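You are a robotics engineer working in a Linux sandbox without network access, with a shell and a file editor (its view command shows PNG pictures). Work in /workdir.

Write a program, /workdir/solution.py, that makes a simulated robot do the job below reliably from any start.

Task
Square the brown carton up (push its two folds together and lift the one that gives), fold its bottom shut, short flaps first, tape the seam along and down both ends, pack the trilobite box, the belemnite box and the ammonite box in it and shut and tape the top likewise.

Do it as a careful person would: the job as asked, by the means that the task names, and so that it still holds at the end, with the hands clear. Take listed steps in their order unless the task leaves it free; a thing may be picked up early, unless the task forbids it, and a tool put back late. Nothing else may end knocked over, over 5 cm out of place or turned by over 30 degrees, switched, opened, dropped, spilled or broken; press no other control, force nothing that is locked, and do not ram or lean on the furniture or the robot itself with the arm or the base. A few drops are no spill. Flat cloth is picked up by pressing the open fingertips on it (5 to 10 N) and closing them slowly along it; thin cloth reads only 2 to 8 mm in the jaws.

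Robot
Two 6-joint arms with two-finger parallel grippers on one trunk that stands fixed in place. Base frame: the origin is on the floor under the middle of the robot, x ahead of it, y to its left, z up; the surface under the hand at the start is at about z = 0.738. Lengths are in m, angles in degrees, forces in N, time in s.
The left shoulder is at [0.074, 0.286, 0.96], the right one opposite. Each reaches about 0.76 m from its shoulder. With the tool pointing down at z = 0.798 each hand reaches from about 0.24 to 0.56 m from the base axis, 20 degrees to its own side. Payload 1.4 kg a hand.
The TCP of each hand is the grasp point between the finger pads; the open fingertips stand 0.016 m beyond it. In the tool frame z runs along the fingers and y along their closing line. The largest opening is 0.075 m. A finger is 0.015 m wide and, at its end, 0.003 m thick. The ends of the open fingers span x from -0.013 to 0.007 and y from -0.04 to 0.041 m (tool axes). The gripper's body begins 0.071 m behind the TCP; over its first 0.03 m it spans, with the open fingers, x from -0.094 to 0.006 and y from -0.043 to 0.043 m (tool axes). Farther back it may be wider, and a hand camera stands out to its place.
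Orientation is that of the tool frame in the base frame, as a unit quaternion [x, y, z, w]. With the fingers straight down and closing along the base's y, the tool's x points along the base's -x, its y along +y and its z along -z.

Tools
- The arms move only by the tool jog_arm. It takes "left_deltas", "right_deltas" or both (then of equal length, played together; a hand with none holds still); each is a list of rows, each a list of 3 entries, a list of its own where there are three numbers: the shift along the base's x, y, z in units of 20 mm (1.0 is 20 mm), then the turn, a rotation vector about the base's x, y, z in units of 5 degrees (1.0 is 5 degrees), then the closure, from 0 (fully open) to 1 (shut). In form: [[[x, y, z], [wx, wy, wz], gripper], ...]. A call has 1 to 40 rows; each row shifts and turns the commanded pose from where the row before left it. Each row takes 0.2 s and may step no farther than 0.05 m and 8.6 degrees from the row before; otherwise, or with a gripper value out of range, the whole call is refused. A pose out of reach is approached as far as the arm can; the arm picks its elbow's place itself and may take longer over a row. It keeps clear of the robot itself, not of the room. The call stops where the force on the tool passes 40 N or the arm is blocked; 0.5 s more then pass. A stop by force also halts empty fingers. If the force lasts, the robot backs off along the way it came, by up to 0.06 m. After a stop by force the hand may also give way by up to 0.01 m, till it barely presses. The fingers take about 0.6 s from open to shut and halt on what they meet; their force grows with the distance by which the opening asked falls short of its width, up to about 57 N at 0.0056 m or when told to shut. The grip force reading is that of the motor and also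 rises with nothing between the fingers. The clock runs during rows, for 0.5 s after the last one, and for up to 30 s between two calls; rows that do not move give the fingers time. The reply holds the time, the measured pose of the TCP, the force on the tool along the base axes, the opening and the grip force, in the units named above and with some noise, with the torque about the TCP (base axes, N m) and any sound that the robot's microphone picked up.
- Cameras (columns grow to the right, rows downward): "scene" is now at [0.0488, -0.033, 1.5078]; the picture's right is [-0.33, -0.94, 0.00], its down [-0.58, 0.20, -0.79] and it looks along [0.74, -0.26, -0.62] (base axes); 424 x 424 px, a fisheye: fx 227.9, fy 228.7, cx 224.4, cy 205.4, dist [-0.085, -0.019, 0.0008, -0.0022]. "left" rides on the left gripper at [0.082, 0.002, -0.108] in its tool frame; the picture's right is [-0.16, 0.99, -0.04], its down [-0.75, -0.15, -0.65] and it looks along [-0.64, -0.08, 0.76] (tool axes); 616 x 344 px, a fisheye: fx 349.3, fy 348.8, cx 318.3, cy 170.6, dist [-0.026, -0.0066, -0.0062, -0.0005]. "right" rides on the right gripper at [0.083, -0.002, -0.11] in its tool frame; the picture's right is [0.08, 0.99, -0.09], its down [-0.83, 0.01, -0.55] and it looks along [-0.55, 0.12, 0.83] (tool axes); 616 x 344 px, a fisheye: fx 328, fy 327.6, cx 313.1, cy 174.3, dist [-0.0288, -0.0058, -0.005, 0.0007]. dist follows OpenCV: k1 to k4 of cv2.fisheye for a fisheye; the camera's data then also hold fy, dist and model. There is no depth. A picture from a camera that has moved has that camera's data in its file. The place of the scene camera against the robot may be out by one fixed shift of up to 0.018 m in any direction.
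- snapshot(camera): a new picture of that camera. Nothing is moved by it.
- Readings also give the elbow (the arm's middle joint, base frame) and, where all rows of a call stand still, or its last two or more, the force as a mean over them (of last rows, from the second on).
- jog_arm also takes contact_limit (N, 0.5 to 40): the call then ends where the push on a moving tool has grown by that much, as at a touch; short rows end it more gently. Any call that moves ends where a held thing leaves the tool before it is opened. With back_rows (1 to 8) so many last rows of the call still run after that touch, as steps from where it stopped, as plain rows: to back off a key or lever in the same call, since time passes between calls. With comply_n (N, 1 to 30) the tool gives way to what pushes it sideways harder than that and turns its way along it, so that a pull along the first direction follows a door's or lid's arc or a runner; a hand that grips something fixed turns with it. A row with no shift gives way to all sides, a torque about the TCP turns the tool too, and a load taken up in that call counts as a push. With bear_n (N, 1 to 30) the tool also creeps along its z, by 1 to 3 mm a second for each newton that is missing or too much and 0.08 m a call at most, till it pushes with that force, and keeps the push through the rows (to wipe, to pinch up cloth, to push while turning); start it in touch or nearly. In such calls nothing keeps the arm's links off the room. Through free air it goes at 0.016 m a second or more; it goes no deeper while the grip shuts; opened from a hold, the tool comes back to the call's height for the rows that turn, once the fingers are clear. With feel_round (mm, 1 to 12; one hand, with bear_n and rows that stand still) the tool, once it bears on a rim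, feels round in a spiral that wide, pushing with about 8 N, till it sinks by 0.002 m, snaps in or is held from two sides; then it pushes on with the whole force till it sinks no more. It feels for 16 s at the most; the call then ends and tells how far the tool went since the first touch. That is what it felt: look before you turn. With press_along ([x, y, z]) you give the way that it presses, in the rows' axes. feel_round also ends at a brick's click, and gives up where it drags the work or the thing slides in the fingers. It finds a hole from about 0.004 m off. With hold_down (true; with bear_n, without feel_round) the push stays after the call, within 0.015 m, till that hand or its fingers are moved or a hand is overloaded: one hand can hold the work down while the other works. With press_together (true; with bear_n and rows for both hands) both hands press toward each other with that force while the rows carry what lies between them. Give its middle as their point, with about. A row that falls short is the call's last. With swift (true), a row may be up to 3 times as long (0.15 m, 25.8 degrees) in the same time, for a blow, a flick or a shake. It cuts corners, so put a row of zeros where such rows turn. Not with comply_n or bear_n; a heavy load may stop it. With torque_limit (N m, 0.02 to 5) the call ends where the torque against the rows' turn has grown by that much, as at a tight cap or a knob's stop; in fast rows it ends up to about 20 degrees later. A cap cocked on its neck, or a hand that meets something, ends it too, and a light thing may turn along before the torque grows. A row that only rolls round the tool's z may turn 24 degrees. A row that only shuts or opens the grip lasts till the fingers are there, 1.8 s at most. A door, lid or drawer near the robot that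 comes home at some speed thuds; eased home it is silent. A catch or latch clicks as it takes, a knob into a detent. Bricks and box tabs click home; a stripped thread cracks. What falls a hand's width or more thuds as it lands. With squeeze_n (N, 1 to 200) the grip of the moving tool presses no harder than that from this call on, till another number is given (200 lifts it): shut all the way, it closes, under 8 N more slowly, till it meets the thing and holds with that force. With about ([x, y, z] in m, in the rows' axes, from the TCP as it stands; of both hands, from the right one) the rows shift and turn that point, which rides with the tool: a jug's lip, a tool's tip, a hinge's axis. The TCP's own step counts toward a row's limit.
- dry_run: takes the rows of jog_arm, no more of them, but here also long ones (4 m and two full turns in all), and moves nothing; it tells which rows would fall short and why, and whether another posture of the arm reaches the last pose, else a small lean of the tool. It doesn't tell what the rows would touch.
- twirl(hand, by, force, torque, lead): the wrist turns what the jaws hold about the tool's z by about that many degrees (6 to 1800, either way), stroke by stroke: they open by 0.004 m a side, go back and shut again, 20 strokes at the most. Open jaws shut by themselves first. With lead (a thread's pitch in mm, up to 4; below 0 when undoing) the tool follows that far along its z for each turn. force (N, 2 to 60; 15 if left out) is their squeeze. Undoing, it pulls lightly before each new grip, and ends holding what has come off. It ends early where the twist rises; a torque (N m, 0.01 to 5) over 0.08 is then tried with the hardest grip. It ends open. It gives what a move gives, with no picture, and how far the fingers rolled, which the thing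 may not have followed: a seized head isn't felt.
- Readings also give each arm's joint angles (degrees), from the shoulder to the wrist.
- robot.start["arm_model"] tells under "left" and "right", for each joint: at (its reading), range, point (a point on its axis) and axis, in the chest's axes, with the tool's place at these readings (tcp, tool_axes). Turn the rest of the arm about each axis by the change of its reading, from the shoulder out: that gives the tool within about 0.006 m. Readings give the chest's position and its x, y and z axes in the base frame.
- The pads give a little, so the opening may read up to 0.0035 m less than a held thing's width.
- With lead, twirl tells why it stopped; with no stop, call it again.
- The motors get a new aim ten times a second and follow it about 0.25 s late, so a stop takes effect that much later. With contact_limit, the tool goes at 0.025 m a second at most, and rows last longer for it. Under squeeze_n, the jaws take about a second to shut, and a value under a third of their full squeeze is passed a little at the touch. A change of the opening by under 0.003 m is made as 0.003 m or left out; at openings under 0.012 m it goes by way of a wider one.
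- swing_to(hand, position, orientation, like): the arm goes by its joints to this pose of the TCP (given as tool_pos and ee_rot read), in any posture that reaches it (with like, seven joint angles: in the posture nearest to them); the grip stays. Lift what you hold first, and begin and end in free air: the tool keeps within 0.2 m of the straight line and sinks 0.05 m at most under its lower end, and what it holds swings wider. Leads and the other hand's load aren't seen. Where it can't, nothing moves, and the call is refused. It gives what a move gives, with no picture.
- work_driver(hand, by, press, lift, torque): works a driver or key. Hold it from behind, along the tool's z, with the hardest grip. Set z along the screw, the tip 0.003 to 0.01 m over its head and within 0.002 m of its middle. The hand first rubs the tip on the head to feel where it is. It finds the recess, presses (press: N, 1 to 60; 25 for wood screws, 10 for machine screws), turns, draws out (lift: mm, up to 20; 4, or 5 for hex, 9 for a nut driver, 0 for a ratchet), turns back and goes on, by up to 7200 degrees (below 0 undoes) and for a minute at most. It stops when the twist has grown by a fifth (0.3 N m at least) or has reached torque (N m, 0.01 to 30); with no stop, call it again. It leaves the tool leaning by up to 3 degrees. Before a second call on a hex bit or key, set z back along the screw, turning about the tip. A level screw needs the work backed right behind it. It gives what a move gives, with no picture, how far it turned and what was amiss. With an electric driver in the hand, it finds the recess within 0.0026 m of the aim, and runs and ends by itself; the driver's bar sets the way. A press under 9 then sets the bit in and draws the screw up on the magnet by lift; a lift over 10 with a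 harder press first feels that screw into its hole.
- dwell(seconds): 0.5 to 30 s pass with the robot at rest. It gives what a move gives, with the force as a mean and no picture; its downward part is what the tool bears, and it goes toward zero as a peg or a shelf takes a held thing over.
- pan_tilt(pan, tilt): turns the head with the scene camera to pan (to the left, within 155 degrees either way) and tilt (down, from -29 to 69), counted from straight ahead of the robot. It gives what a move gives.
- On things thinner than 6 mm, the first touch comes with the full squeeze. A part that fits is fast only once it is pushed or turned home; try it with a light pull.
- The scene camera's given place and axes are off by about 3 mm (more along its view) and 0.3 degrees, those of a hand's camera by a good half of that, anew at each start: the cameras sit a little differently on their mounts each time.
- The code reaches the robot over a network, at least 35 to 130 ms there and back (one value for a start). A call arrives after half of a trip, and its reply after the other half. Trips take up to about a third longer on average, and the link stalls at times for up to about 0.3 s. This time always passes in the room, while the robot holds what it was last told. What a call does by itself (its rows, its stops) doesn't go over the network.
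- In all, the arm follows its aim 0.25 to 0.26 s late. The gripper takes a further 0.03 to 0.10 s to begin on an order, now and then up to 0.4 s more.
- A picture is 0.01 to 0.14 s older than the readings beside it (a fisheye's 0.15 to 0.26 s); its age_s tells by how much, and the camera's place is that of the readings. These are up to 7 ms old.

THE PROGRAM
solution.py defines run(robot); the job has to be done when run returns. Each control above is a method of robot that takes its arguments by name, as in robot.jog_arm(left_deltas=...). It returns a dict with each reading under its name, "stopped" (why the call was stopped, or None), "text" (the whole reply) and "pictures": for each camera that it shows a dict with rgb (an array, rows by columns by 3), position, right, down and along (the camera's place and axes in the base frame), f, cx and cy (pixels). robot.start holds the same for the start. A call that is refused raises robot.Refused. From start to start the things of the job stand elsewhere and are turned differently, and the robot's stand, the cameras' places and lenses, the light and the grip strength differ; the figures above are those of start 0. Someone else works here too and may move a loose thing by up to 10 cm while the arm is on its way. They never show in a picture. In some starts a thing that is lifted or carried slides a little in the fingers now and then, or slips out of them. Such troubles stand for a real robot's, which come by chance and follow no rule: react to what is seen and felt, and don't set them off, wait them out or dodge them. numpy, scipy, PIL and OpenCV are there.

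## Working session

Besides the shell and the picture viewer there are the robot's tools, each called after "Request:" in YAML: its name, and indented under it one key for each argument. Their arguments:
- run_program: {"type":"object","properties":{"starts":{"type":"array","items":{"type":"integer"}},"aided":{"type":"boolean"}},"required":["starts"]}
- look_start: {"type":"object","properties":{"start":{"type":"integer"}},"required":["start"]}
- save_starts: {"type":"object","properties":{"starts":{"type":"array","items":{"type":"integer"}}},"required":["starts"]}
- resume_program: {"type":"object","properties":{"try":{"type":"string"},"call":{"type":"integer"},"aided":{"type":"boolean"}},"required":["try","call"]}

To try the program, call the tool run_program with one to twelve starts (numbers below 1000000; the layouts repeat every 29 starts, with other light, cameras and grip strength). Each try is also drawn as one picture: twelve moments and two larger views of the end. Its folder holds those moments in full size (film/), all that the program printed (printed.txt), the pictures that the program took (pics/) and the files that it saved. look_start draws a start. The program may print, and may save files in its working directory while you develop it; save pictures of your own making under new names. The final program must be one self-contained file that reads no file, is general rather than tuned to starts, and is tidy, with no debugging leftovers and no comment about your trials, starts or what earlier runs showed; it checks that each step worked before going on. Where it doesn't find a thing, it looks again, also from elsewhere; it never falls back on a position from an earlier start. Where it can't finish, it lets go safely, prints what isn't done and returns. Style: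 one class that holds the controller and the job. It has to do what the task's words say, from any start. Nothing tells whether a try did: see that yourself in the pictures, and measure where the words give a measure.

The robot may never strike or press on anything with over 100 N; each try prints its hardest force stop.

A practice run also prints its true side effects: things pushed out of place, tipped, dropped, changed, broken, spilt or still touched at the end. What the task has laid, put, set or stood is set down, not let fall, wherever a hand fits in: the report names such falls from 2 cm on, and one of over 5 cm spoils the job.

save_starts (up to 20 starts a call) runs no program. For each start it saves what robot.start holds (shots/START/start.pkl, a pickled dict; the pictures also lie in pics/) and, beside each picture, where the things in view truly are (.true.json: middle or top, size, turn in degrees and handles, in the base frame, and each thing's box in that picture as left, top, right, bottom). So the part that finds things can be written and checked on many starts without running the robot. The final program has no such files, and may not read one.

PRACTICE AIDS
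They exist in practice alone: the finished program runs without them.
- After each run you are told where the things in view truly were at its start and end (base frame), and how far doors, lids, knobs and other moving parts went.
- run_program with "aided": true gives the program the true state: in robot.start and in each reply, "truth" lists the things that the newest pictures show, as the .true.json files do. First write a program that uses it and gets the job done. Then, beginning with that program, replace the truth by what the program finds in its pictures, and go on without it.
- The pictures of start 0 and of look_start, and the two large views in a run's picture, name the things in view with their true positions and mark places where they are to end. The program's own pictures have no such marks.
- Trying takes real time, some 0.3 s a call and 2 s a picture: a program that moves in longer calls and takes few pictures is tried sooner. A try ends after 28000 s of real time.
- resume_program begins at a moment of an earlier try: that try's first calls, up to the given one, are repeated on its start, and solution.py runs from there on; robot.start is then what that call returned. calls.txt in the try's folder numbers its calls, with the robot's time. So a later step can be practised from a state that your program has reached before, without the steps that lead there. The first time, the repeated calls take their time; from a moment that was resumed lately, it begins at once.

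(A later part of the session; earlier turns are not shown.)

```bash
    def plan_shove(self, goal):
        """Half the width, and the places and hands' axes on the way, of the squeeze that takes the carton nearest to a goal."""
        way, (*size, height, _) = goal - self.carton, HUGS[self.grasp]
        t = np.linspace(0, 1, int(max(abs(way[3]) / 10, np.linalg.norm(way[:2]) / 0.025)) + 2)[:, None]
        outline = np.vstack([border(size[0] or TUBE, size[1], 0.008), CORNERS[1::2] * [size[0] or TUBE, size[1], 0.008]])
        places = max((self.carton + way * np.minimum(t * [k, k, 1, j], 1) for k, j in ((1, 1), (2.5, 1), (1, 2.5))),
                     key=lambda own: np.minimum(self.room(own, outline, "carton")[0], 0.02).sum())
        best = None
        for quarter in range(4):
            first, half = wrap(self.carton[3] + 90 * quarter), size[1 - quarter % 2]
            own = places + [0, 0, height, first - self.carton[3]]
            own = own[np.cumprod(np.abs(own[:, 3] - 10) < 66) > 0]
            if len(own) < 2 or not half:
                continue
            axes, eases = {}, {}
            for hand, side in SIDE.items():
                twist = own[:, 3:] + SQUEEZES[:, 0] - SQUEEZES[:, 4] * (own[:, 3:] - first)
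                axes[hand], eases[hand] = squeeze_axes(side, twist, *SQUEEZES[:, 1:4].T), np.ones(twist.shape)
                for i, place in enumerate(own):
                    alive = eases[hand][i] > -0.1
                    eases[hand][i:, alive] = np.minimum(eases[hand][i, alive], self.ease(
                        hand, at(place, 0, -side * (half + 0.002), 0.002), axes[hand][i, alive],
                        touch=("table", "carton", "board"), carton=placed(places[i], self.shape)))
            both = np.min([ease.max(1) for ease in eases.values()], 0)
            scores = t[:len(own), 0] * (1 + abs(way[3]) / 90) + 0.5 * both - 6 * lack(both, 0.2)
            last = scores[1:].argmax() + 1
            if best is None or scores[last] > best[0]:
                picks = {hand: np.argmax(np.minimum(eases[hand][last], 0.6) - np.abs(SQUEEZES[:, 1]) / 400
                                         + (axes[hand][0] * self.aim[hand][1]).sum((1, 2)) / 20) for hand in SIDE}
                best = scores[last], both[last], half, [(own[i], {hand: axes[hand][i, picks[hand]] for hand in SIDE}) for i in range(last + 1)]
        if best is None or best[1] < -0.1:
            raise Trouble("the carton is out of reach")
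        return best[1:]

    def shove(self, goal, within=0.02):
        """Move and turn the carton on the table until it is at a place."""
        for _ in range(9):
            if apart(self.carton, goal) < within and abs(goal[3] - self.carton[3]) < 90:
                return
            _, half, stops = self.plan_shove(goal)
            end = self.carton + stops[-1][0] - stops[0][0]
            if self.flank(half, *stops[0]):
                force, lift = HUGS[self.grasp][3], [0, 0, 0.006 * (self.grasp == "flat"), 0]
                self.hug(half, (*stops[0], 0.008, 0), (*stops[0], 0, 0), (*stops[0], 0, force), step=0.008)
                self.hug(half, *[(place + lift, axes, 0, force) for place, axes in stops], *[(*stops[-1], 0, force)] * 2,
                         (*stops[-1], 0, 0), (*stops[-1], 0.012, 0))
                self.set_carton(end)
                self.track()
        raise Trouble("the carton can't be brought into place")

    def choose_spot(self):
        """The place for the standing carton: near the ideal, with room to turn it and to swing it over."""
        places = self.places(0.01, [0])
        places[:, 3] = IDEAL[3]
        things, felt = self.room(places, np.vstack([ring(0.01 * Z, 0.125, 24), ring(0.01 * Z, 0.05), ring(0.12 * Z, 0.17, 16)]), "carton", "gun")
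        return least(places, np.linalg.norm((places - IDEAL)[:, :2] * [1.3, 1], axis=1) + 4 * lack(things, 0.04) + 8 * lack(things, 0.02)
                     + 4 * lack(felt, 0.01))

    def square_up(self):
        """Push the flat carton's folds together, lift the right one and bend it past square, so that it stays square."""
        places = self.places(0.01, self.spot[3] + np.arange(-10, 11, 5), self.spot, 0.2)
        things, felt = self.room(places, np.vstack([border(TUBE, 0.17, 0.008, 9), CORNERS[1::2] * [TUBE, 0.17, 0.008],
                                                    grid([-0.04, 0.04], [0.2], [0.008])]), "carton", "gun")
        goal = least(places, np.linalg.norm(places[:, :2] - at(self.spot, -0.03, -0.05, 0)[:2], axis=1) + np.abs(places[:, 3] - self.spot[3]) / 500
                     + 5 * lack(things, 0.025) + 4 * lack(felt, -0.03))
        self.park_gun(goal)
        self.grasp = "flat"
        for heights in ((0.003, 0.0075), (0.003, 0.0095), (0.002, 0.006), (0.0045, 0.0085), (0.002, 0.008), (0.0045, 0.011)) * 2:
            self.shove(goal, 0.025)
            if self.prise(dict(zip(SIDE, heights))):
                return self.overbend()
        raise Trouble("the carton doesn't open")

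    def prise(self, heights):
        """Open the flat carton half way, with the fingertips at these heights on its folds; False if it stays flat."""
        place, half = self.carton, (LONG + SHORT) / 2
        axes = {hand: self.stance(hand, at(place, grid([0], -side * (half + np.array([0.002, 0.011])), [0.006])),
                                  squeeze_axes(side, place[3], 0, 31 - 4 * side), touch=("table", "carton", "board"))[0]
                for hand, side in SIDE.items()}
        if not self.flank(half, place, axes):
            return False
        trims = dict(heights)
        for _ in range(4):
            self.hug(half, (place, axes, 0.009, 0), (place, axes, 0.009, 0), (place, axes, 0, 3), trims=trims, step=0.004)
            errors = {hand: self.pose(hand, TIP)[0][2] - self.table - heights[hand] for hand in SIDE}
            if max(map(abs, errors.values())) < 0.0011:
                break
            trims = {hand: trims[hand] - np.clip(errors[hand], -0.004, 0.004) for hand in SIDE}
        trims = {hand: trims[hand] - heights[hand] for hand in SIDE}
        self.set_carton(np.r_[at(place, 0, SHORT / 2, 0), place[3]], lying_carton(2))
        shut = self.span()
        self.unfold(axes, trims, (6, 12), (10, 22), (10, 22), (14, 19), (20, 13), (27, 10), (35, 8), (42, 7), (50, 6))
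        if shut - self.span() > 0.018:
            self.unfold(axes, trims, *[(angle, 4) for angle in range(55, 96, 5)])
            return True
        self.unfold(axes, trims, (20, 4), (2, 3))
        self.hug(half, (place + [0, 0, 0.008, 0], axes, 0.01, 0), (place + [0, 0, 0.03, 0], axes, 0.01, 0))
        self.set_carton(place, FLAT)
        self.track()
        return False

    def span(self):
        return np.linalg.norm(self.pose("left", TIP)[0] - self.pose("right", TIP)[0])

    def unfold(self, axes, trims, *stages):
        """Follow the right fold through these angles, while pushing the folds together with these forces."""
        stops = {hand: [] for hand in SIDE}
        for angle, force in stages:
            left, _, right, _ = at(self.carton, folds(angle))
            stops["left"].append((left + trims["left"] * Z, axes["left"], force * (unit(right - left) * [1, 1, 0] - 0.08 * Z)))
            stops["right"].append((right + trims["right"] * Z, axes["right"], force * unit(left - right)))
        self.sweep(stops)

    def overbend(self):
        """With the right hand alone, bend the opened carton on as far as it goes, and let it spring back."""
        place, (_, axes), hand = self.carton, frame(self.carton), self.aim["right"][1]

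        def stop(angle, along, onward=0.0):
            wall = axes @ rot("x", -angle)
            return (at(place, folds(angle)[2]), axes @ rot("x", -0.6 * np.clip(angle - 95, 0, 35)) @ axes.T @ hand,
                    wall @ [0, along, onward])

        self.move("right", stop(95, 4, 1))
        p, own = self.aimed("left", TIP)
        self.move("left", (p + axes @ [0, 0.012, 0.006], own), (p + axes @ [0, 0.025, 0.07], own), (p + axes @ [0, 0.12, 0.17], own))
        self.move("right", *[stop(angle, 4, 0.6) for angle in range(100, 131, 5)], *[stop(angle, 2.4, 1.4) for angle in (135, 140, 143, 146, 146)],
                  *[stop(angle, 1.5, 0.6) for angle in range(140, 95, -8)])
        self.nudge("right", 0.04 * Z, step=0.015)
        self.grasp = "lying"
        self.set_carton(np.r_[at(place, 0, -0.012, 0), place[3]], lying_carton(84))
        self.track()

    def turn_over(self, pivot, pitch, landing, shape):
        """Lift the carton by a pivot on its short walls, tip it so that it swings round, and set it down at the spot."""
        half = LONG / 2 + CARD

        def stances(way, angle):
            return {hand: rot("z", way) @ rot("y", angle) @ own for hand, own in holds.items()}

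        for _ in range(4):
            start = np.r_[at(self.carton, pivot), self.carton[3]]
            high, low = (self.spot + [0, 0, z, 0] for z in (np.hypot(landing, SHORT / 2) + 0.022, landing + 0.003))
            places, holds = np.array([start, np.r_[start[:2], high[2], start[3]], high, high, low]), {}
            pitches = np.array([0, 0, 0, pitch, pitch])
            for hand, side in SIDE.items():
                options = grid(range(-70, -9, 15), range(-20, 41, 15), (30, 40, 52), (-30, 0, 30))
                own = rot("y", options[:, 0]) @ squeeze_axes(side, side * options[:, 1], 0, *options[:, 2:].T)
                axes = (rot("z", places[:, 3]) @ rot("y", pitches))[:, None] @ own
                tips = at_all(places, np.array([-side * (half + 0.002) * Y]))
                walls = [placed(place, [(TCP, np.eye(3), np.array([0.15, half, 0.17]))]) for place in places]
                ease = np.min([self.ease(hand, *pose, carton=wall) for *pose, wall in zip(tips, axes, walls)], 0)
                holds[hand] = least(own, np.abs(options - [-55, 20, 40, 0]).sum(1) / 400 - np.minimum(ease, 0.6))
                self.note(hand, ease.max())
            if self.flank(half, start, stances(start[3], 0)):
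                break
        else:
            raise Trouble("the carton doesn't keep its place")
        stops = [(place, stances(place[3], angle)) for place, angle in zip(places, pitches)]
        self.hug(half, (*stops[0], 0, 0), (*stops[0], 0, 3), step=0.008)
        self.hug(half, *[(*stop, 0, 3) for stop in stops[1:4] + stops[3:4] * 4], step=0.012, turn=4)
        self.peek()
        self.hug(half, (*stops[4], 0, 3), (*stops[4], 0, 1), (*stops[4], 0, 0), (*stops[4], 0.025, 0), step=0.006)
        self.set_carton(self.spot, shape)
        self.track()

    def stand_on_top(self):
        """Tip the lying carton up, so that its bottom faces up."""
        self.turn_over([-0.036, -0.007, SHORT / 2 + CARD], 33, TUBE + 0.036, standing_carton(UPENDED, [0] * 4))
        self.grasp = "tube"

    def stand_upright(self):
        self.shove(self.spot, 0.03)
        self.turn_over([-0.004, 0, 0.054], 36, UPENDED + CARD - 0.054, standing_carton(UPRIGHT, [0] * 4))
        self.grasp = "upright"
E
cat > src/p_tape.py <<'E'

    # ------------------------------------------------------------------ flaps

    def plan_fold(self, height, face, flaps, hands, inward, offsets):
        """The hand, its axes, the point of its fingers' flank and the offset along the edge with which to press a flap down."""
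        normal, options = frame(self.carton)[1] @ FACES[face], []
        wanted = -np.cos(np.radians(inward)) * Z - np.sin(np.radians(inward)) * normal
        panels = placed(self.carton, standing_carton(height, flaps))
        del panels[list(FACES).index(face)]
        for hand in hands:
            for outward, point in FLANKS:
                off = np.degrees(np.arccos(np.clip(STANCES @ outward @ wanted, -1, 1)))
                fair = (off < 22) & (np.abs(STANCES @ unit(CORNER - point) @ normal) > 0.55)
                for offset in offsets:
                    ease = np.min([self.ease(hand, at(self.carton, flap_point(height, face, angle, FLAP, 0.003) + offset * Y), STANCES[fair],
                                             point, other=angle < 50 and self.aim[MATE[hand]], carton=panels) for angle in (0, 40, 80)], 0)
                    score = ease - 3 * lack(ease, 0.15) - off[fair] / 40 + (STANCES[fair] * self.aim[hand][1]).sum((1, 2)) / 30
                    options.append((score.max(), ease[score.argmax()], hand, STANCES[fair][score.argmax()], point, offset * Y))
        return max(options, key=lambda option: option[0])[1:]

    def reach_flap(self, height, face, flaps, *how):
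        """Bring a flank of the fingers onto a flap's edge; return the hand, its axes, that point and its offset."""
        self.set_carton(self.carton, standing_carton(height, flaps))
        for _ in range(3):
            _, hand, axes, point, offset = self.plan_fold(height, face, flaps, *how)
            edge = flap_point(height, face, 0, FLAP, 0.006) + offset
            self.closure[hand] = 1.0
            self.travel({hand: (at(self.carton, edge + 0.03 * Z), axes)}, point)
            if face == "far" or self.track() < 0.015:
                break
        self.move(hand, (at(self.carton, edge + 0.008 * Z), axes), point=point, step=0.012)
        return hand, axes, point, offset

    def bend(self, height, face, hold, angles, force, radius=FLAP, inward=0.0):
        """Stops that follow a flap through these angles while pressing down on it."""
        push = -force * Z - inward * frame(self.carton)[1] @ FACES[face]
        return [(at(self.carton, flap_point(height, face, angle, radius, CARD) + hold[3]), hold[1], push) for angle in angles]

    def crease_short(self, height, face, flaps):
        """Bend a short flap in past level; it springs back half way."""
        hand, axes, point, _ = hold = self.reach_flap(height, face, flaps, ["right"], 25, [0])
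        self.move(hand, *self.bend(height, face, hold, (8, 15, 22), 9, inward=1.5),
                  *[self.bend(height, face, hold, [angle], 4.3 / np.sin(np.radians(angle)))[0] for angle in range(30, 66, 7)], point=point)
        arm = (self.aimed(hand, CORNER)[0] - at(self.carton, flap_point(height, face, 0, 0))) @ frame(self.carton)[1]
        hold = hand, axes, CORNER, arm[0] * X
        self.move(hand, *self.bend(height, face, hold, range(73, 109, 7), 5.5, np.hypot(*arm[1:])), point=CORNER)
        p = self.aimed(hand, CORNER)[0]
        self.move(hand, *self.bend(height, face, hold, (95, 80, 65, 50), 0, np.hypot(*arm[1:])), (np.r_[p[:2], self.table + height + 0.1], axes), point=CORNER)

    def crease_long(self, height, face, flaps):
        """Bend a long flap in until it is level; it springs back half way. The right hand leaves the short flaps meanwhile."""
        how = (15, (0.04, 0.06, 0.08)) if face == "far" else (5, (0, 0.04))
        hand, axes, point, _ = hold = self.reach_flap(height, face, flaps, ["left"], *how)
        self.move(hand, *self.bend(height, face, hold, (8, 15, 22, 30, 38), 10, inward=1.5), point=point)
        if face == "far":
            p, own = self.aimed("right", TIP)
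            self.move("right", (p + 0.1 * Z, own), step=0.015)
            self.rest("right")
        self.move(hand, *self.bend(height, face, hold, range(45, 91, 7), 7), point=point)
        back = self.bend(height, face, hold, range(80, 35, -10), 0)
        self.move(hand, *back, (back[-1][0] + 0.05 * Z, axes), point=point)

    def fold_flaps(self, height):
        """Fold the upper flaps in, the short ones first."""
        self.shove(self.spot, 0.025)
        self.rest("left")
        self.crease_short(height, "left", [0, 0, 0, 0])
        self.crease_short(height, "right", [60, 0, 0, 0])
        self.set_carton(self.carton, standing_carton(height, [60, 60, 0, 0]))
        self.track()
        path = at(self.carton, [flap_point(height, "left", angle, 0.052, CARD) - 0.012 * X for angle in range(58, 107, 6)])
        axes = self.stance("right", path[[0, -1]], frame(self.carton)[1] @ squeeze_axes(1, 0, -3, 32, -90), CORNER,
                           carton=self.obstacles["carton"][2:4])[0]
        self.travel({"right": (path[0] + 0.06 * Z, axes)}, CORNER)
        self.move("right", (path[0] + 0.015 * Z, axes), *[(p, axes, -(1.4 + 0.6 * i) * Z) for i, p in enumerate(path[1:])],
                  point=CORNER, step=0.015)
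        self.peek()
        self.crease_long(height, "far", [90, 90, 0, 0])
        self.crease_long(height, "near", [90, 90, 0, 45])
        self.set_carton(self.carton, standing_carton(height, [88, 88, 45, 45]))
        self.rest("left", out=10)

    # ------------------------------------------------------------------ the tape gun

    def pick_up(self, hand, name, widths, weight, centre, balls, squeeze):
        """Shut the fingers on a thing and take its weight; False if their opening doesn't fit it."""
        self.settle(hand, tries=2)
        opening, (p, axes) = self.width(hand), self.aimed(hand)
        self.jaws(hand, 0, squeeze_n=squeeze)
        if not widths[0] < self.width(hand) < widths[1]:
            self.jaws(hand, opening)
            self.nudge(hand, 0.08 * Z)
            return False
        self.load[hand], self.cargo[hand] = (weight, (centre - p) @ axes), np.c_[(balls[:, :3] - p) @ axes, balls[:, 3]]
        del self.obstacles[name]
        return True

    def let_go(self, hand, opening):
        self.load[hand], self.cargo[hand] = (0.0, TCP), ()
        self.nudge(hand, TCP)
        self.jaws(hand, opening)

    def gun_pose(self, place, grip, above=0.0):
        return at(place, GRIPS[grip][1] + (GUN_HEIGHT + above) * Z), rot("z", place[3]) @ GRIPS[grip][0]

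    def find_gun(self):
        """Look for the gun from the hand, else from the head; return how far it is from where it was thought to be."""
        place, score = self.spot_gun(self.look("right"), self.gun)
        if score < 0.45 or apart(place, self.gun) > 0.04:
            for out in (80, 90, 70):
                self.rest("right", out=out)
                place, score = self.spot_gun(self.look())
                if score > 0.4:
                    break
            else:
                raise Trouble("the tape gun isn't to be seen")
        moved = apart(place, self.gun)
        self.set_gun(place)
        return moved

    def take_gun(self, grip):
        for _ in range(5):
            self.closure["right"] = 0.1
            self.travel({"right": self.gun_pose(self.gun, grip, 0.09)}, TCP, pause=1)
            self.find_gun()
            if np.linalg.norm(self.gun_pose(self.gun, grip, 0.09)[0] - self.aim["right"][0]) > 0.03:
                continue
            self.move("right", self.gun_pose(self.gun, grip, 0.05), self.gun_pose(self.gun, grip), point=TCP, step=0.018)
            middle = self.gun + [0, 0, GUN_HEIGHT, 0]
            if self.pick_up("right", "gun", (0.015, 0.03), GUN_WEIGHT, at(middle, 0.03 * X),
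                            np.c_[at(middle, GUN_BALLS[:, :3]), GUN_BALLS[:, 3]], 200):
                return self.nudge("right", 0.04 * Z, step=0.012)
        raise Trouble("the tape gun can't be picked up")

    def put_gun(self, place, grip):
        self.travel({"right": self.gun_pose(place, grip, 0.04)}, TCP)
        self.move("right", self.gun_pose(place, grip), point=TCP, step=0.008)
        self.let_go("right", 0.065)
        self.nudge("right", 0.09 * Z)
        self.set_gun(place)

    def park_gun(self, flat_spot):
        """Lay the gun out of the carton's way, turned so that the hand can take it for taping."""
        places = self.places(0.02, range(10, 81, 10), self.gun, 0.25)
        things = self.room(places, GUN_BALLS[:, :3] + 0.02 * Z, "gun")[0] - 0.02
        head, handle = (self.room(places, outline)[1] for outline in (np.vstack([ring(ROLL, 0.055), GUN_BALLS[-4:, :3]]), GUN_BALLS[:4, :3]))
        busy = [box for place in (self.carton, flat_spot) for box in placed(place, FLAT + [(-0.22 * Y, np.eye(3), np.array([0.08, 0.05, 0.1]))])]
        busy += placed(self.spot, [(-0.08 * Y, np.eye(3), np.array([0.13, 0.16, 0.1]))])
        clear = np.min([box_distance(at_all(places, GUN_BALLS[:, :3]), box) - GUN_BALLS[:, 3] for box in busy], (0, 2))
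        ease = np.min([self.ease("right", at_all(places, np.array([spot + (GUN_HEIGHT + above) * Z]))[:, 0], rot("z", places[:, 3]) @ own, TCP, gun=[])
                       for own, spot in GRIPS.values() for above in (0, 0.09)], 0)
        self.parking = least(places, np.linalg.norm((places - self.gun) * [1, 1, 0, 0.001], axis=1) + lack(ease, 0.5) + 3 * lack(ease, 0.2)
                             + 8 * (lack(things, 0.02) + lack(head, 0.02) + lack(handle, -0.03)) + 4 * lack(clear, 0.02))
        self.take_gun("carrying")
        self.gun_home = self.gun
        self.put_gun(self.parking, "carrying")

    def return_gun(self):
        for _ in range(3):
            self.take_gun("carrying")
            self.put_gun(self.gun_home, "carrying")
            if self.find_gun() < 0.03:
                return
        raise Trouble("the tape gun isn't back in its place")

    def lay_strip(self, height):
        """While the left hand holds the flaps down, tape up the right end and along the seam to past its middle."""
        self.take_gun("taping")
        own, spot = GRIPS["taping"]
        roller = (ROLLER + [-0.009, 0.003, 0] - spot) @ own

        def stop(y, z, pitch=90, push=TCP):
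            return (at(self.carton, 0, y, height + z), rot("z", self.carton[3] - 90) @ rot("y", pitch) @ rot("x", 90) @ own,
                    frame(self.carton)[1] @ push)

        def roll(*stops, step=0.008):
            self.move("right", *stops, point=roller, step=step, turn=3)
            return str(self.reading.get("heard"))

        self.travel({"right": stop(-0.17, 0)[:2]}, roller)
        self.track()
        seam = at(self.carton, 0, 0.07, height + 0.004)
        axes = self.stance("left", [seam, seam + 0.055 * Z], frame(self.carton)[1] @ squeeze_axes(-1, 20, 0, 55, -90), carton=[], opening=0.066)[0]
        self.closure["left"] = 0.12
        self.travel({"left": (seam + 0.065 * Z, axes)})
        self.move("left", (seam + 0.045 * Z, axes), (seam, axes, -18 * Z), step=0.007)
        roll(stop(-0.13, -0.052), step=0.015)
        self.settle("right", point=roller, within=0.003)
        self.peek()
        wall = roll(stop(-0.116, -0.052, 90, 6.5 * Y), stop(-0.116, -0.052, 90, 6.5 * Y), stop(-0.116, 0, 90, 6.5 * Y), step=0.006)
        roll(stop(-0.118, 0), stop(-0.118, 0.028), stop(-0.079, 0.028, 85), step=0.012)
        self.settle("right", point=roller, within=0.003)
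        roll(stop(-0.079, 0.016, 85, -7 * Z), step=0.005)
        self.peek()
        top = roll(stop(0.02, 0.016, 85, Y - 7 * Z), step=0.01)
        cut = roll(stop(0.02, 0.016, 85), stop(0.02, 0.03, 85), stop(-0.03, 0.13, 85), step=0.02)
        self.move("left", (seam, axes, -2 * Z))
        shut = self.miss("left")[2] < 0.01
        self.nudge("left", 0.05 * Z)
        self.set_carton(self.carton, standing_carton(height, [90] * 4))
        self.peek("left")
        self.rest("left", out=10)
        self.put_gun(self.parking, "taping")
        return wall, top, cut, shut

    def tape(self, height):
        """Tape the seam along and down both ends, with one strip from each end."""
        self.lay_strip(height)
        self.grasp = "tray" if height == UPENDED else "upright"
        self.set_carton(self.carton - [0, 0, 0, 180])
        self.shove(self.spot)
        self.rest("left", out=10)
        self.lay_strip(height)
E
cat > src/q_pack.py <<'E'

    # ------------------------------------------------------------------ the boxes

    def hold_ease(self, hand, lids, opening, tilt=np.eye(3), **instead):
        """The ease of every hold on a box at each of these places."""
        turns = (tilt @ rot("z", lids[:, 3]))[:, None]
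        tips = lids[:, None, :3] + (turns @ HOLD_TIPS[..., None])[..., 0]
        touch = ("table", "board", "carton", *self.boxes)
        ease = np.minimum(self.ease(hand, tips, turns @ HOLD_AXES, touch=touch, opening=opening, **instead),
                          self.margin(hand, tips + 0.07 * Z, turns @ HOLD_AXES, TIP) / 15)
        return np.minimum(ease, 0.3 + ease / 4) - np.abs(HOLDS[:, 0]) / 70 - np.abs(HOLDS[:, 3]) * 3

    def slot(self, name):
        """A box's place in the carton, and its tilt as it goes in."""
        x, y, tilt = SLOTS[name]
        axes = frame(self.carton)[1]
        return np.r_[at(self.carton, x, y, 2 * CARD + BOX_HEIGHT + abs(tilt) / 2800), self.carton[3] + 90], axes @ rot("y", tilt) @ axes.T

    def plan_box(self, name):
        """The hand and hold for a box, its place as that hand takes it, and a place on the table if it can't go straight in."""
        lids, (slot, tilt) = self.boxes[name] + grid([0], [0], [0], [0, 180]), self.slot(name)
        takes = {hand: self.hold_ease(hand, lids, 0.056, **{name: []}) for hand in SIDE}
        puts = {hand: np.minimum(self.hold_ease(hand, slot[None], 0.05, tilt, **{name: []})[0] + 0.2,
                                 self.hold_ease(hand, slot[None] + [0, 0, 0.11, 0], 0.05, tilt, carton=[])[0]) - 9 * (HOLDS[:, 0] != 0)
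                for hand in SIDE}
        options = []
        for hand in SIDE:
            ease = np.minimum(takes[hand], puts[hand])
            half_turn, hold = np.unravel_index(ease.argmax(), ease.shape)
            options.append((ease.max() + 0.15, hand, hold, lids[half_turn], None))
        if max(option[0] for option in options) < 0.3:
            places = self.places(0.035, [0], self.carton, 0.4)
            things, felt = self.room(places, 0.01 * Z[None], name)
            places = places[(things > 0.08) & (felt > 0.05) & (places[:, 0] < 0.56)]
            places = places[np.argsort(np.linalg.norm(places[:, :2] - lids[0, :2] / 2 - [0.17, -0.08], axis=1))[:30]]
            places = (places[:, None] + grid([0], [0], [BOX_HEIGHT], range(0, 360, 30))).reshape(-1, 4)
            there = {hand: self.hold_ease(hand, places, 0.062, **{name: []}) for hand in SIDE}
            onward = np.max([np.minimum(there[hand], puts[hand]).max(1) for hand in SIDE], 0).reshape(-1, 2, 6).max(1)
            for hand in SIDE:
                ease = np.minimum(takes[hand][0], there[hand]), np.tile(onward, 2).reshape(-1, 1)
                ease = np.minimum(*ease) + sum(ease) / 20
                where, hold = np.unravel_index(ease.argmax(), ease.shape)
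                options.append((ease.max(), hand, hold, lids[0], places[where]))
        return max(options, key=lambda option: option[0])

    def box_pose(self, lid, hold, above=0.0, tilt=np.eye(3)):
        turn = tilt @ rot("z", lid[3])
        return lid[:3] + turn @ HOLD_TIPS[hold] + above * Z, turn @ HOLD_AXES[hold]

    def find_box(self, name):
        """Look for a box from the head, with the arms out of the way."""
        for out in (45, 80):
            self.rest(*SIDE, out=out)
            view = self.look()
            found = self.spot_boxes(view, np.array([0.45, -0.1, self.table + BOX_HEIGHT]), 0.55, 0.0015)
            for other in set(found) & set(self.boxes):
                lid = found[other][0]
                if box_distance(lid[:3] - 0.03 * Z, self.obstacles["board"][0]) < 0:
                    lid[:3] = ground(view, project(view, lid[:3]), lid[2] + BOARD_HEIGHT)
                self.set_box(other, lid)
            if name in found:
                return
        raise Trouble(f"the {name} box isn't to be seen")

    def take_box(self, name, hand, hold, lid):
        """Look at a box from close by and pick it up; False if that didn't work."""
        self.closure[hand] = 0.0
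        self.travel({hand: self.box_pose(lid, hold, 0.07)}, pause=2)
        seen = self.spot_boxes(self.look(hand), lid[:3], 0.08, 0.0007).get(name)
        if seen is None:
            self.find_box(name)
            return False
        place = np.r_[seen[0][:3], lid[3] + wrap(seen[0][3] - lid[3], 180)]
        self.set_box(name, place)
        if apart(place, lid) > 0.02:
            return False
        self.closure[hand] = 1 - 0.066 / OPENING
        self.move(hand, self.box_pose(place, hold, 0.03))
        self.settle(hand, tries=2)
        self.move(hand, self.box_pose(place, hold), step=0.01)
        balls = np.c_[at(place, grid([-0.024, 0.024], [-0.009, 0.009], [-0.018])), [0.018] * 4]
        if not self.pick_up(hand, name, (0.04, 0.058), BOX_WEIGHT, balls[:, :3].mean(0), balls, 25):
            return False
        self.nudge(hand, 0.05 * Z, step=0.015)
        return True

    def pack(self, name):
        """Set a box down in the carton, by way of the table if no hand can take it as it has to go in."""
        self.shove(self.spot, 0.035)
        for _ in range(8):
            _, hand, hold, lid, relay = self.plan_box(name)
            self.rest(MATE[hand])
            if not self.take_box(name, hand, hold, lid):
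                continue
            if relay is not None:
                self.travel({hand: self.box_pose(relay, hold, 0.04)})
                self.move(hand, self.box_pose(relay, hold), step=0.01)
                self.let_go(hand, 0.07)
                self.nudge(hand, 0.06 * Z)
                self.set_box(name, relay)
                continue
            self.track()
            slot, tilt = self.slot(name)
            inward = frame(self.carton)[1] @ [-0.6 * SLOTS[name][0], -0.1 * SLOTS[name][1], 0]
            p, axes = self.box_pose(slot, hold, 0, tilt)
            self.travel({hand: (p + inward + 0.18 * Z, axes)})
            self.settle(hand, within=0.003, tries=2)
            self.move(hand, (p + inward / 2 + 0.1 * Z, axes), (p + 0.045 * Z, axes), step=0.02)
            self.peek(hand)
            self.move(hand, (p, axes, -Z), step=0.008)
            self.let_go(hand, self.width(hand) + 0.008)
            self.move(hand, (p + 0.03 * tilt @ Z, axes), (p + inward / 2 + 0.1 * Z, axes), (p + inward + 0.16 * Z, axes), step=0.02)
            self.peek(hand)
            del self.boxes[name]
            return
        raise Trouble(f"the {name} box can't be packed")

    def peek(self, camera="scene"):
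        pass

    def note(self, *what):
        pass

    # ------------------------------------------------------------------ the job

    def steps(self):
        return [("finding the things", self.survey),
                ("choosing a spot", lambda: setattr(self, "spot", self.choose_spot())),
                ("squaring the carton up", self.square_up),
                ("turning its bottom up", self.stand_on_top),
                ("folding the bottom", lambda: self.fold_flaps(UPENDED)),
                ("taping the bottom", lambda: self.tape(UPENDED)),
                ("standing the carton upright", self.stand_upright),
                *[(f"packing the {name} box", lambda name=name: self.pack(name)) for name in SPECIMENS],
                ("folding the top", lambda: self.fold_flaps(UPRIGHT)),
                ("taping the top", lambda: self.tape(UPRIGHT)),
                ("putting the tape gun back", self.return_gun)]
E
sed -i 's/^TUBE = .*/&\nUPENDED, UPRIGHT = WALL + FLAP + 0.001, WALL + CARD/' src/b_shapes.py
cat > dev/plan.py <<'E'
"""plan.py starts : whole job on a kinematic fake with a world that follows the plan"""
from fake import *
from solution import *
class W(Dev):
    def look(s,camera='scene'): return None
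    def track(s): return 0
    def find_gun(s): return 0
    def miss(s,*a,**k): return np.zeros(3)
    def peek(s,*a): pass
    def width(s,h): return max(Dev.width(s,h),s.held.get(h,0)) if hasattr(s,'held') else .075
    def pick_up(s,h,name,w,*a): s.held[h]=np.mean(w); return Dev.pick_up(s,h,name,w,*a)
    def let_go(s,h,o): Dev.let_go(s,h,o); s.held[h]=0
    def spot_boxes(s,*a): return {k:(v,.06) for k,v in s.boxes.items()}
    def note(s,h,e): s.E.append((s.step,'over'+h[0],e))
    def survey(s):
        T=s.truth; s.held={}; s.table=T['brown carton']['centre'][2]-.002; P=lambda k,z=0,dy=0:np.r_[T[k]['centre'][:2],s.table+z,T[k]['yaw']+dy]
        c=P('brown carton',0,90); s.set_carton(np.r_[at(c,0,-.07,0),c[3]],FLAT); s.set_gun(P('red tape gun'))
        for k in SPECIMENS: s.set_box(k,P(k+' box',.044))
        l=P('carton leaflet',0,90); s.obstacles.update(table=placed([0,0,s.table,0],TABLE),board=placed(P('loan board'),BOARD),leaflet=placed(np.r_[at(l,-.0965,0,0),l[3]],LEAFLET))
        edge=max(.21,min(at(s.carton,CORNERS*FLAT[0][2])[:,0].min()+.01,.29)); s.felt=np.minimum(MAP[...,0]-edge,np.linalg.norm(MAP[...,:2]-s.gun[:2]-[.15,-.22],axis=-1)-.08).astype(np.float32)
        s.rest(*SIDE)
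for n,i in (('plan_shove',0),('stance',1),('plan_fold',0),('plan_box',0)):
    def mk(n,i):
        def wrapped(s,*a,**k):
            r=getattr(Dev,n)(s,*a,**k); s.E.append((s.step,n.replace('plan_','')[:5]+(a[0][0] if n=='stance' else a[1][0] if n=='plan_fold' else r[1][0]+'R'*(r[4] is not None) if n=='plan_box' else ''),r[i])); return r
        setattr(W,n,wrapped)
    mk(n,i)
def truth(s):
    st,T=shot(s)
    for o in range(1001,1021):
        if o%29==s: T={**shot(o)[1],**T}
    for D in glob.glob(f'/workdir/runs/*_start*/st'):
        if int(D.split('start')[1][:-3])%29==s and any(k not in T for k in('red tape gun','loan board','carton leaflet')):
            for f in glob.glob(D+'/1?.pkl')[:3]: T={**pickle.load(open(f,'rb'))['truth'],**T}
    c=T['brown carton']['centre']; B=A([T[k+' box']['centre'][:2] for k in SPECIMENS])
    T.setdefault('red tape gun',dict(centre=[c[0]+.03,c[1]-.38],yaw=0)); T.setdefault('carton leaflet',dict(centre=[c[0]+.34,c[1]-.08],yaw=-90)); T.setdefault('loan board',dict(centre=B.mean(0),yaw=heading(np.linalg.svd(B-B.mean(0))[2][1])))
    return st,T
if __name__=='__main__':
  for s in map(int,sys.argv[1:]):
    try: F=Fake(*truth(s))
    except KeyError: continue
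    os.makedirs(f'/tmp/fake/{s}',exist_ok=True); os.chdir(f'/tmp/fake/{s}'); d=W(F); d.E=[]; t=time.process_time(); err=''
    try:
        for d.step,(name,f) in enumerate(d.steps()): d.log('==',name); f()
    except Trouble as e: err=f'{name}: {e}'
    import re; near={}
    for l in open('log.txt'):
        for k,v in re.findall(r"'(\w:[^']*)': (-\d+)",l):
            k=l.split()[2].split('<')[-1][:7]+k[:5]
            if int(v)<-6: near[k]=min(near.get(k,0),int(v))
    print(s,mm(d.spot[[0,1]]),'t%.0f+%.0f'%(d.reading['t'],time.process_time()-t),'sh%d R%d'%(sum(e[1]=='shove' for e in d.E),sum('R' in e[1] for e in d.E)),*[f'{i}{n}{e:.2f}' for i,n,e in d.E if e<.12],*[f'{k}{v}' for k,v in near.items()],err,flush=True)
E
dev/mk2.sh <<'E'
traced('plan_shove','stance','plan_fold','plan_box','choose_spot')
E
time dev/py dev/plan.py 17
```

```text
17 [440,-190] t646+22 sh7 R1 9boxr-0.15 pick_upr:gun-21 mover:amm-15 pick_upr:tri-62 pick_upl:bel-62 pick_upr:bel-62 pick_upr:amm-62 packr:MAR-12 
real	0m23.107s
user	0m20.523s
sys	0m2.248s
```

```bash
cd /workdir && wc src/*.py
```

```text
  140   886  5975 src/a_head.py
  113   874  5608 src/b_shapes.py
  173  1165  9369 src/c_sight.py
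   36   374  2210 src/d_ways.py
  221  1514 12314 src/m_motion.py
  203  1447 12891 src/n_look.py
  207  1546 12716 src/o_carton.py
  213  1362 12404 src/p_tape.py
  137   821  7492 src/q_pack.py
 1443  9989 80979 total
```

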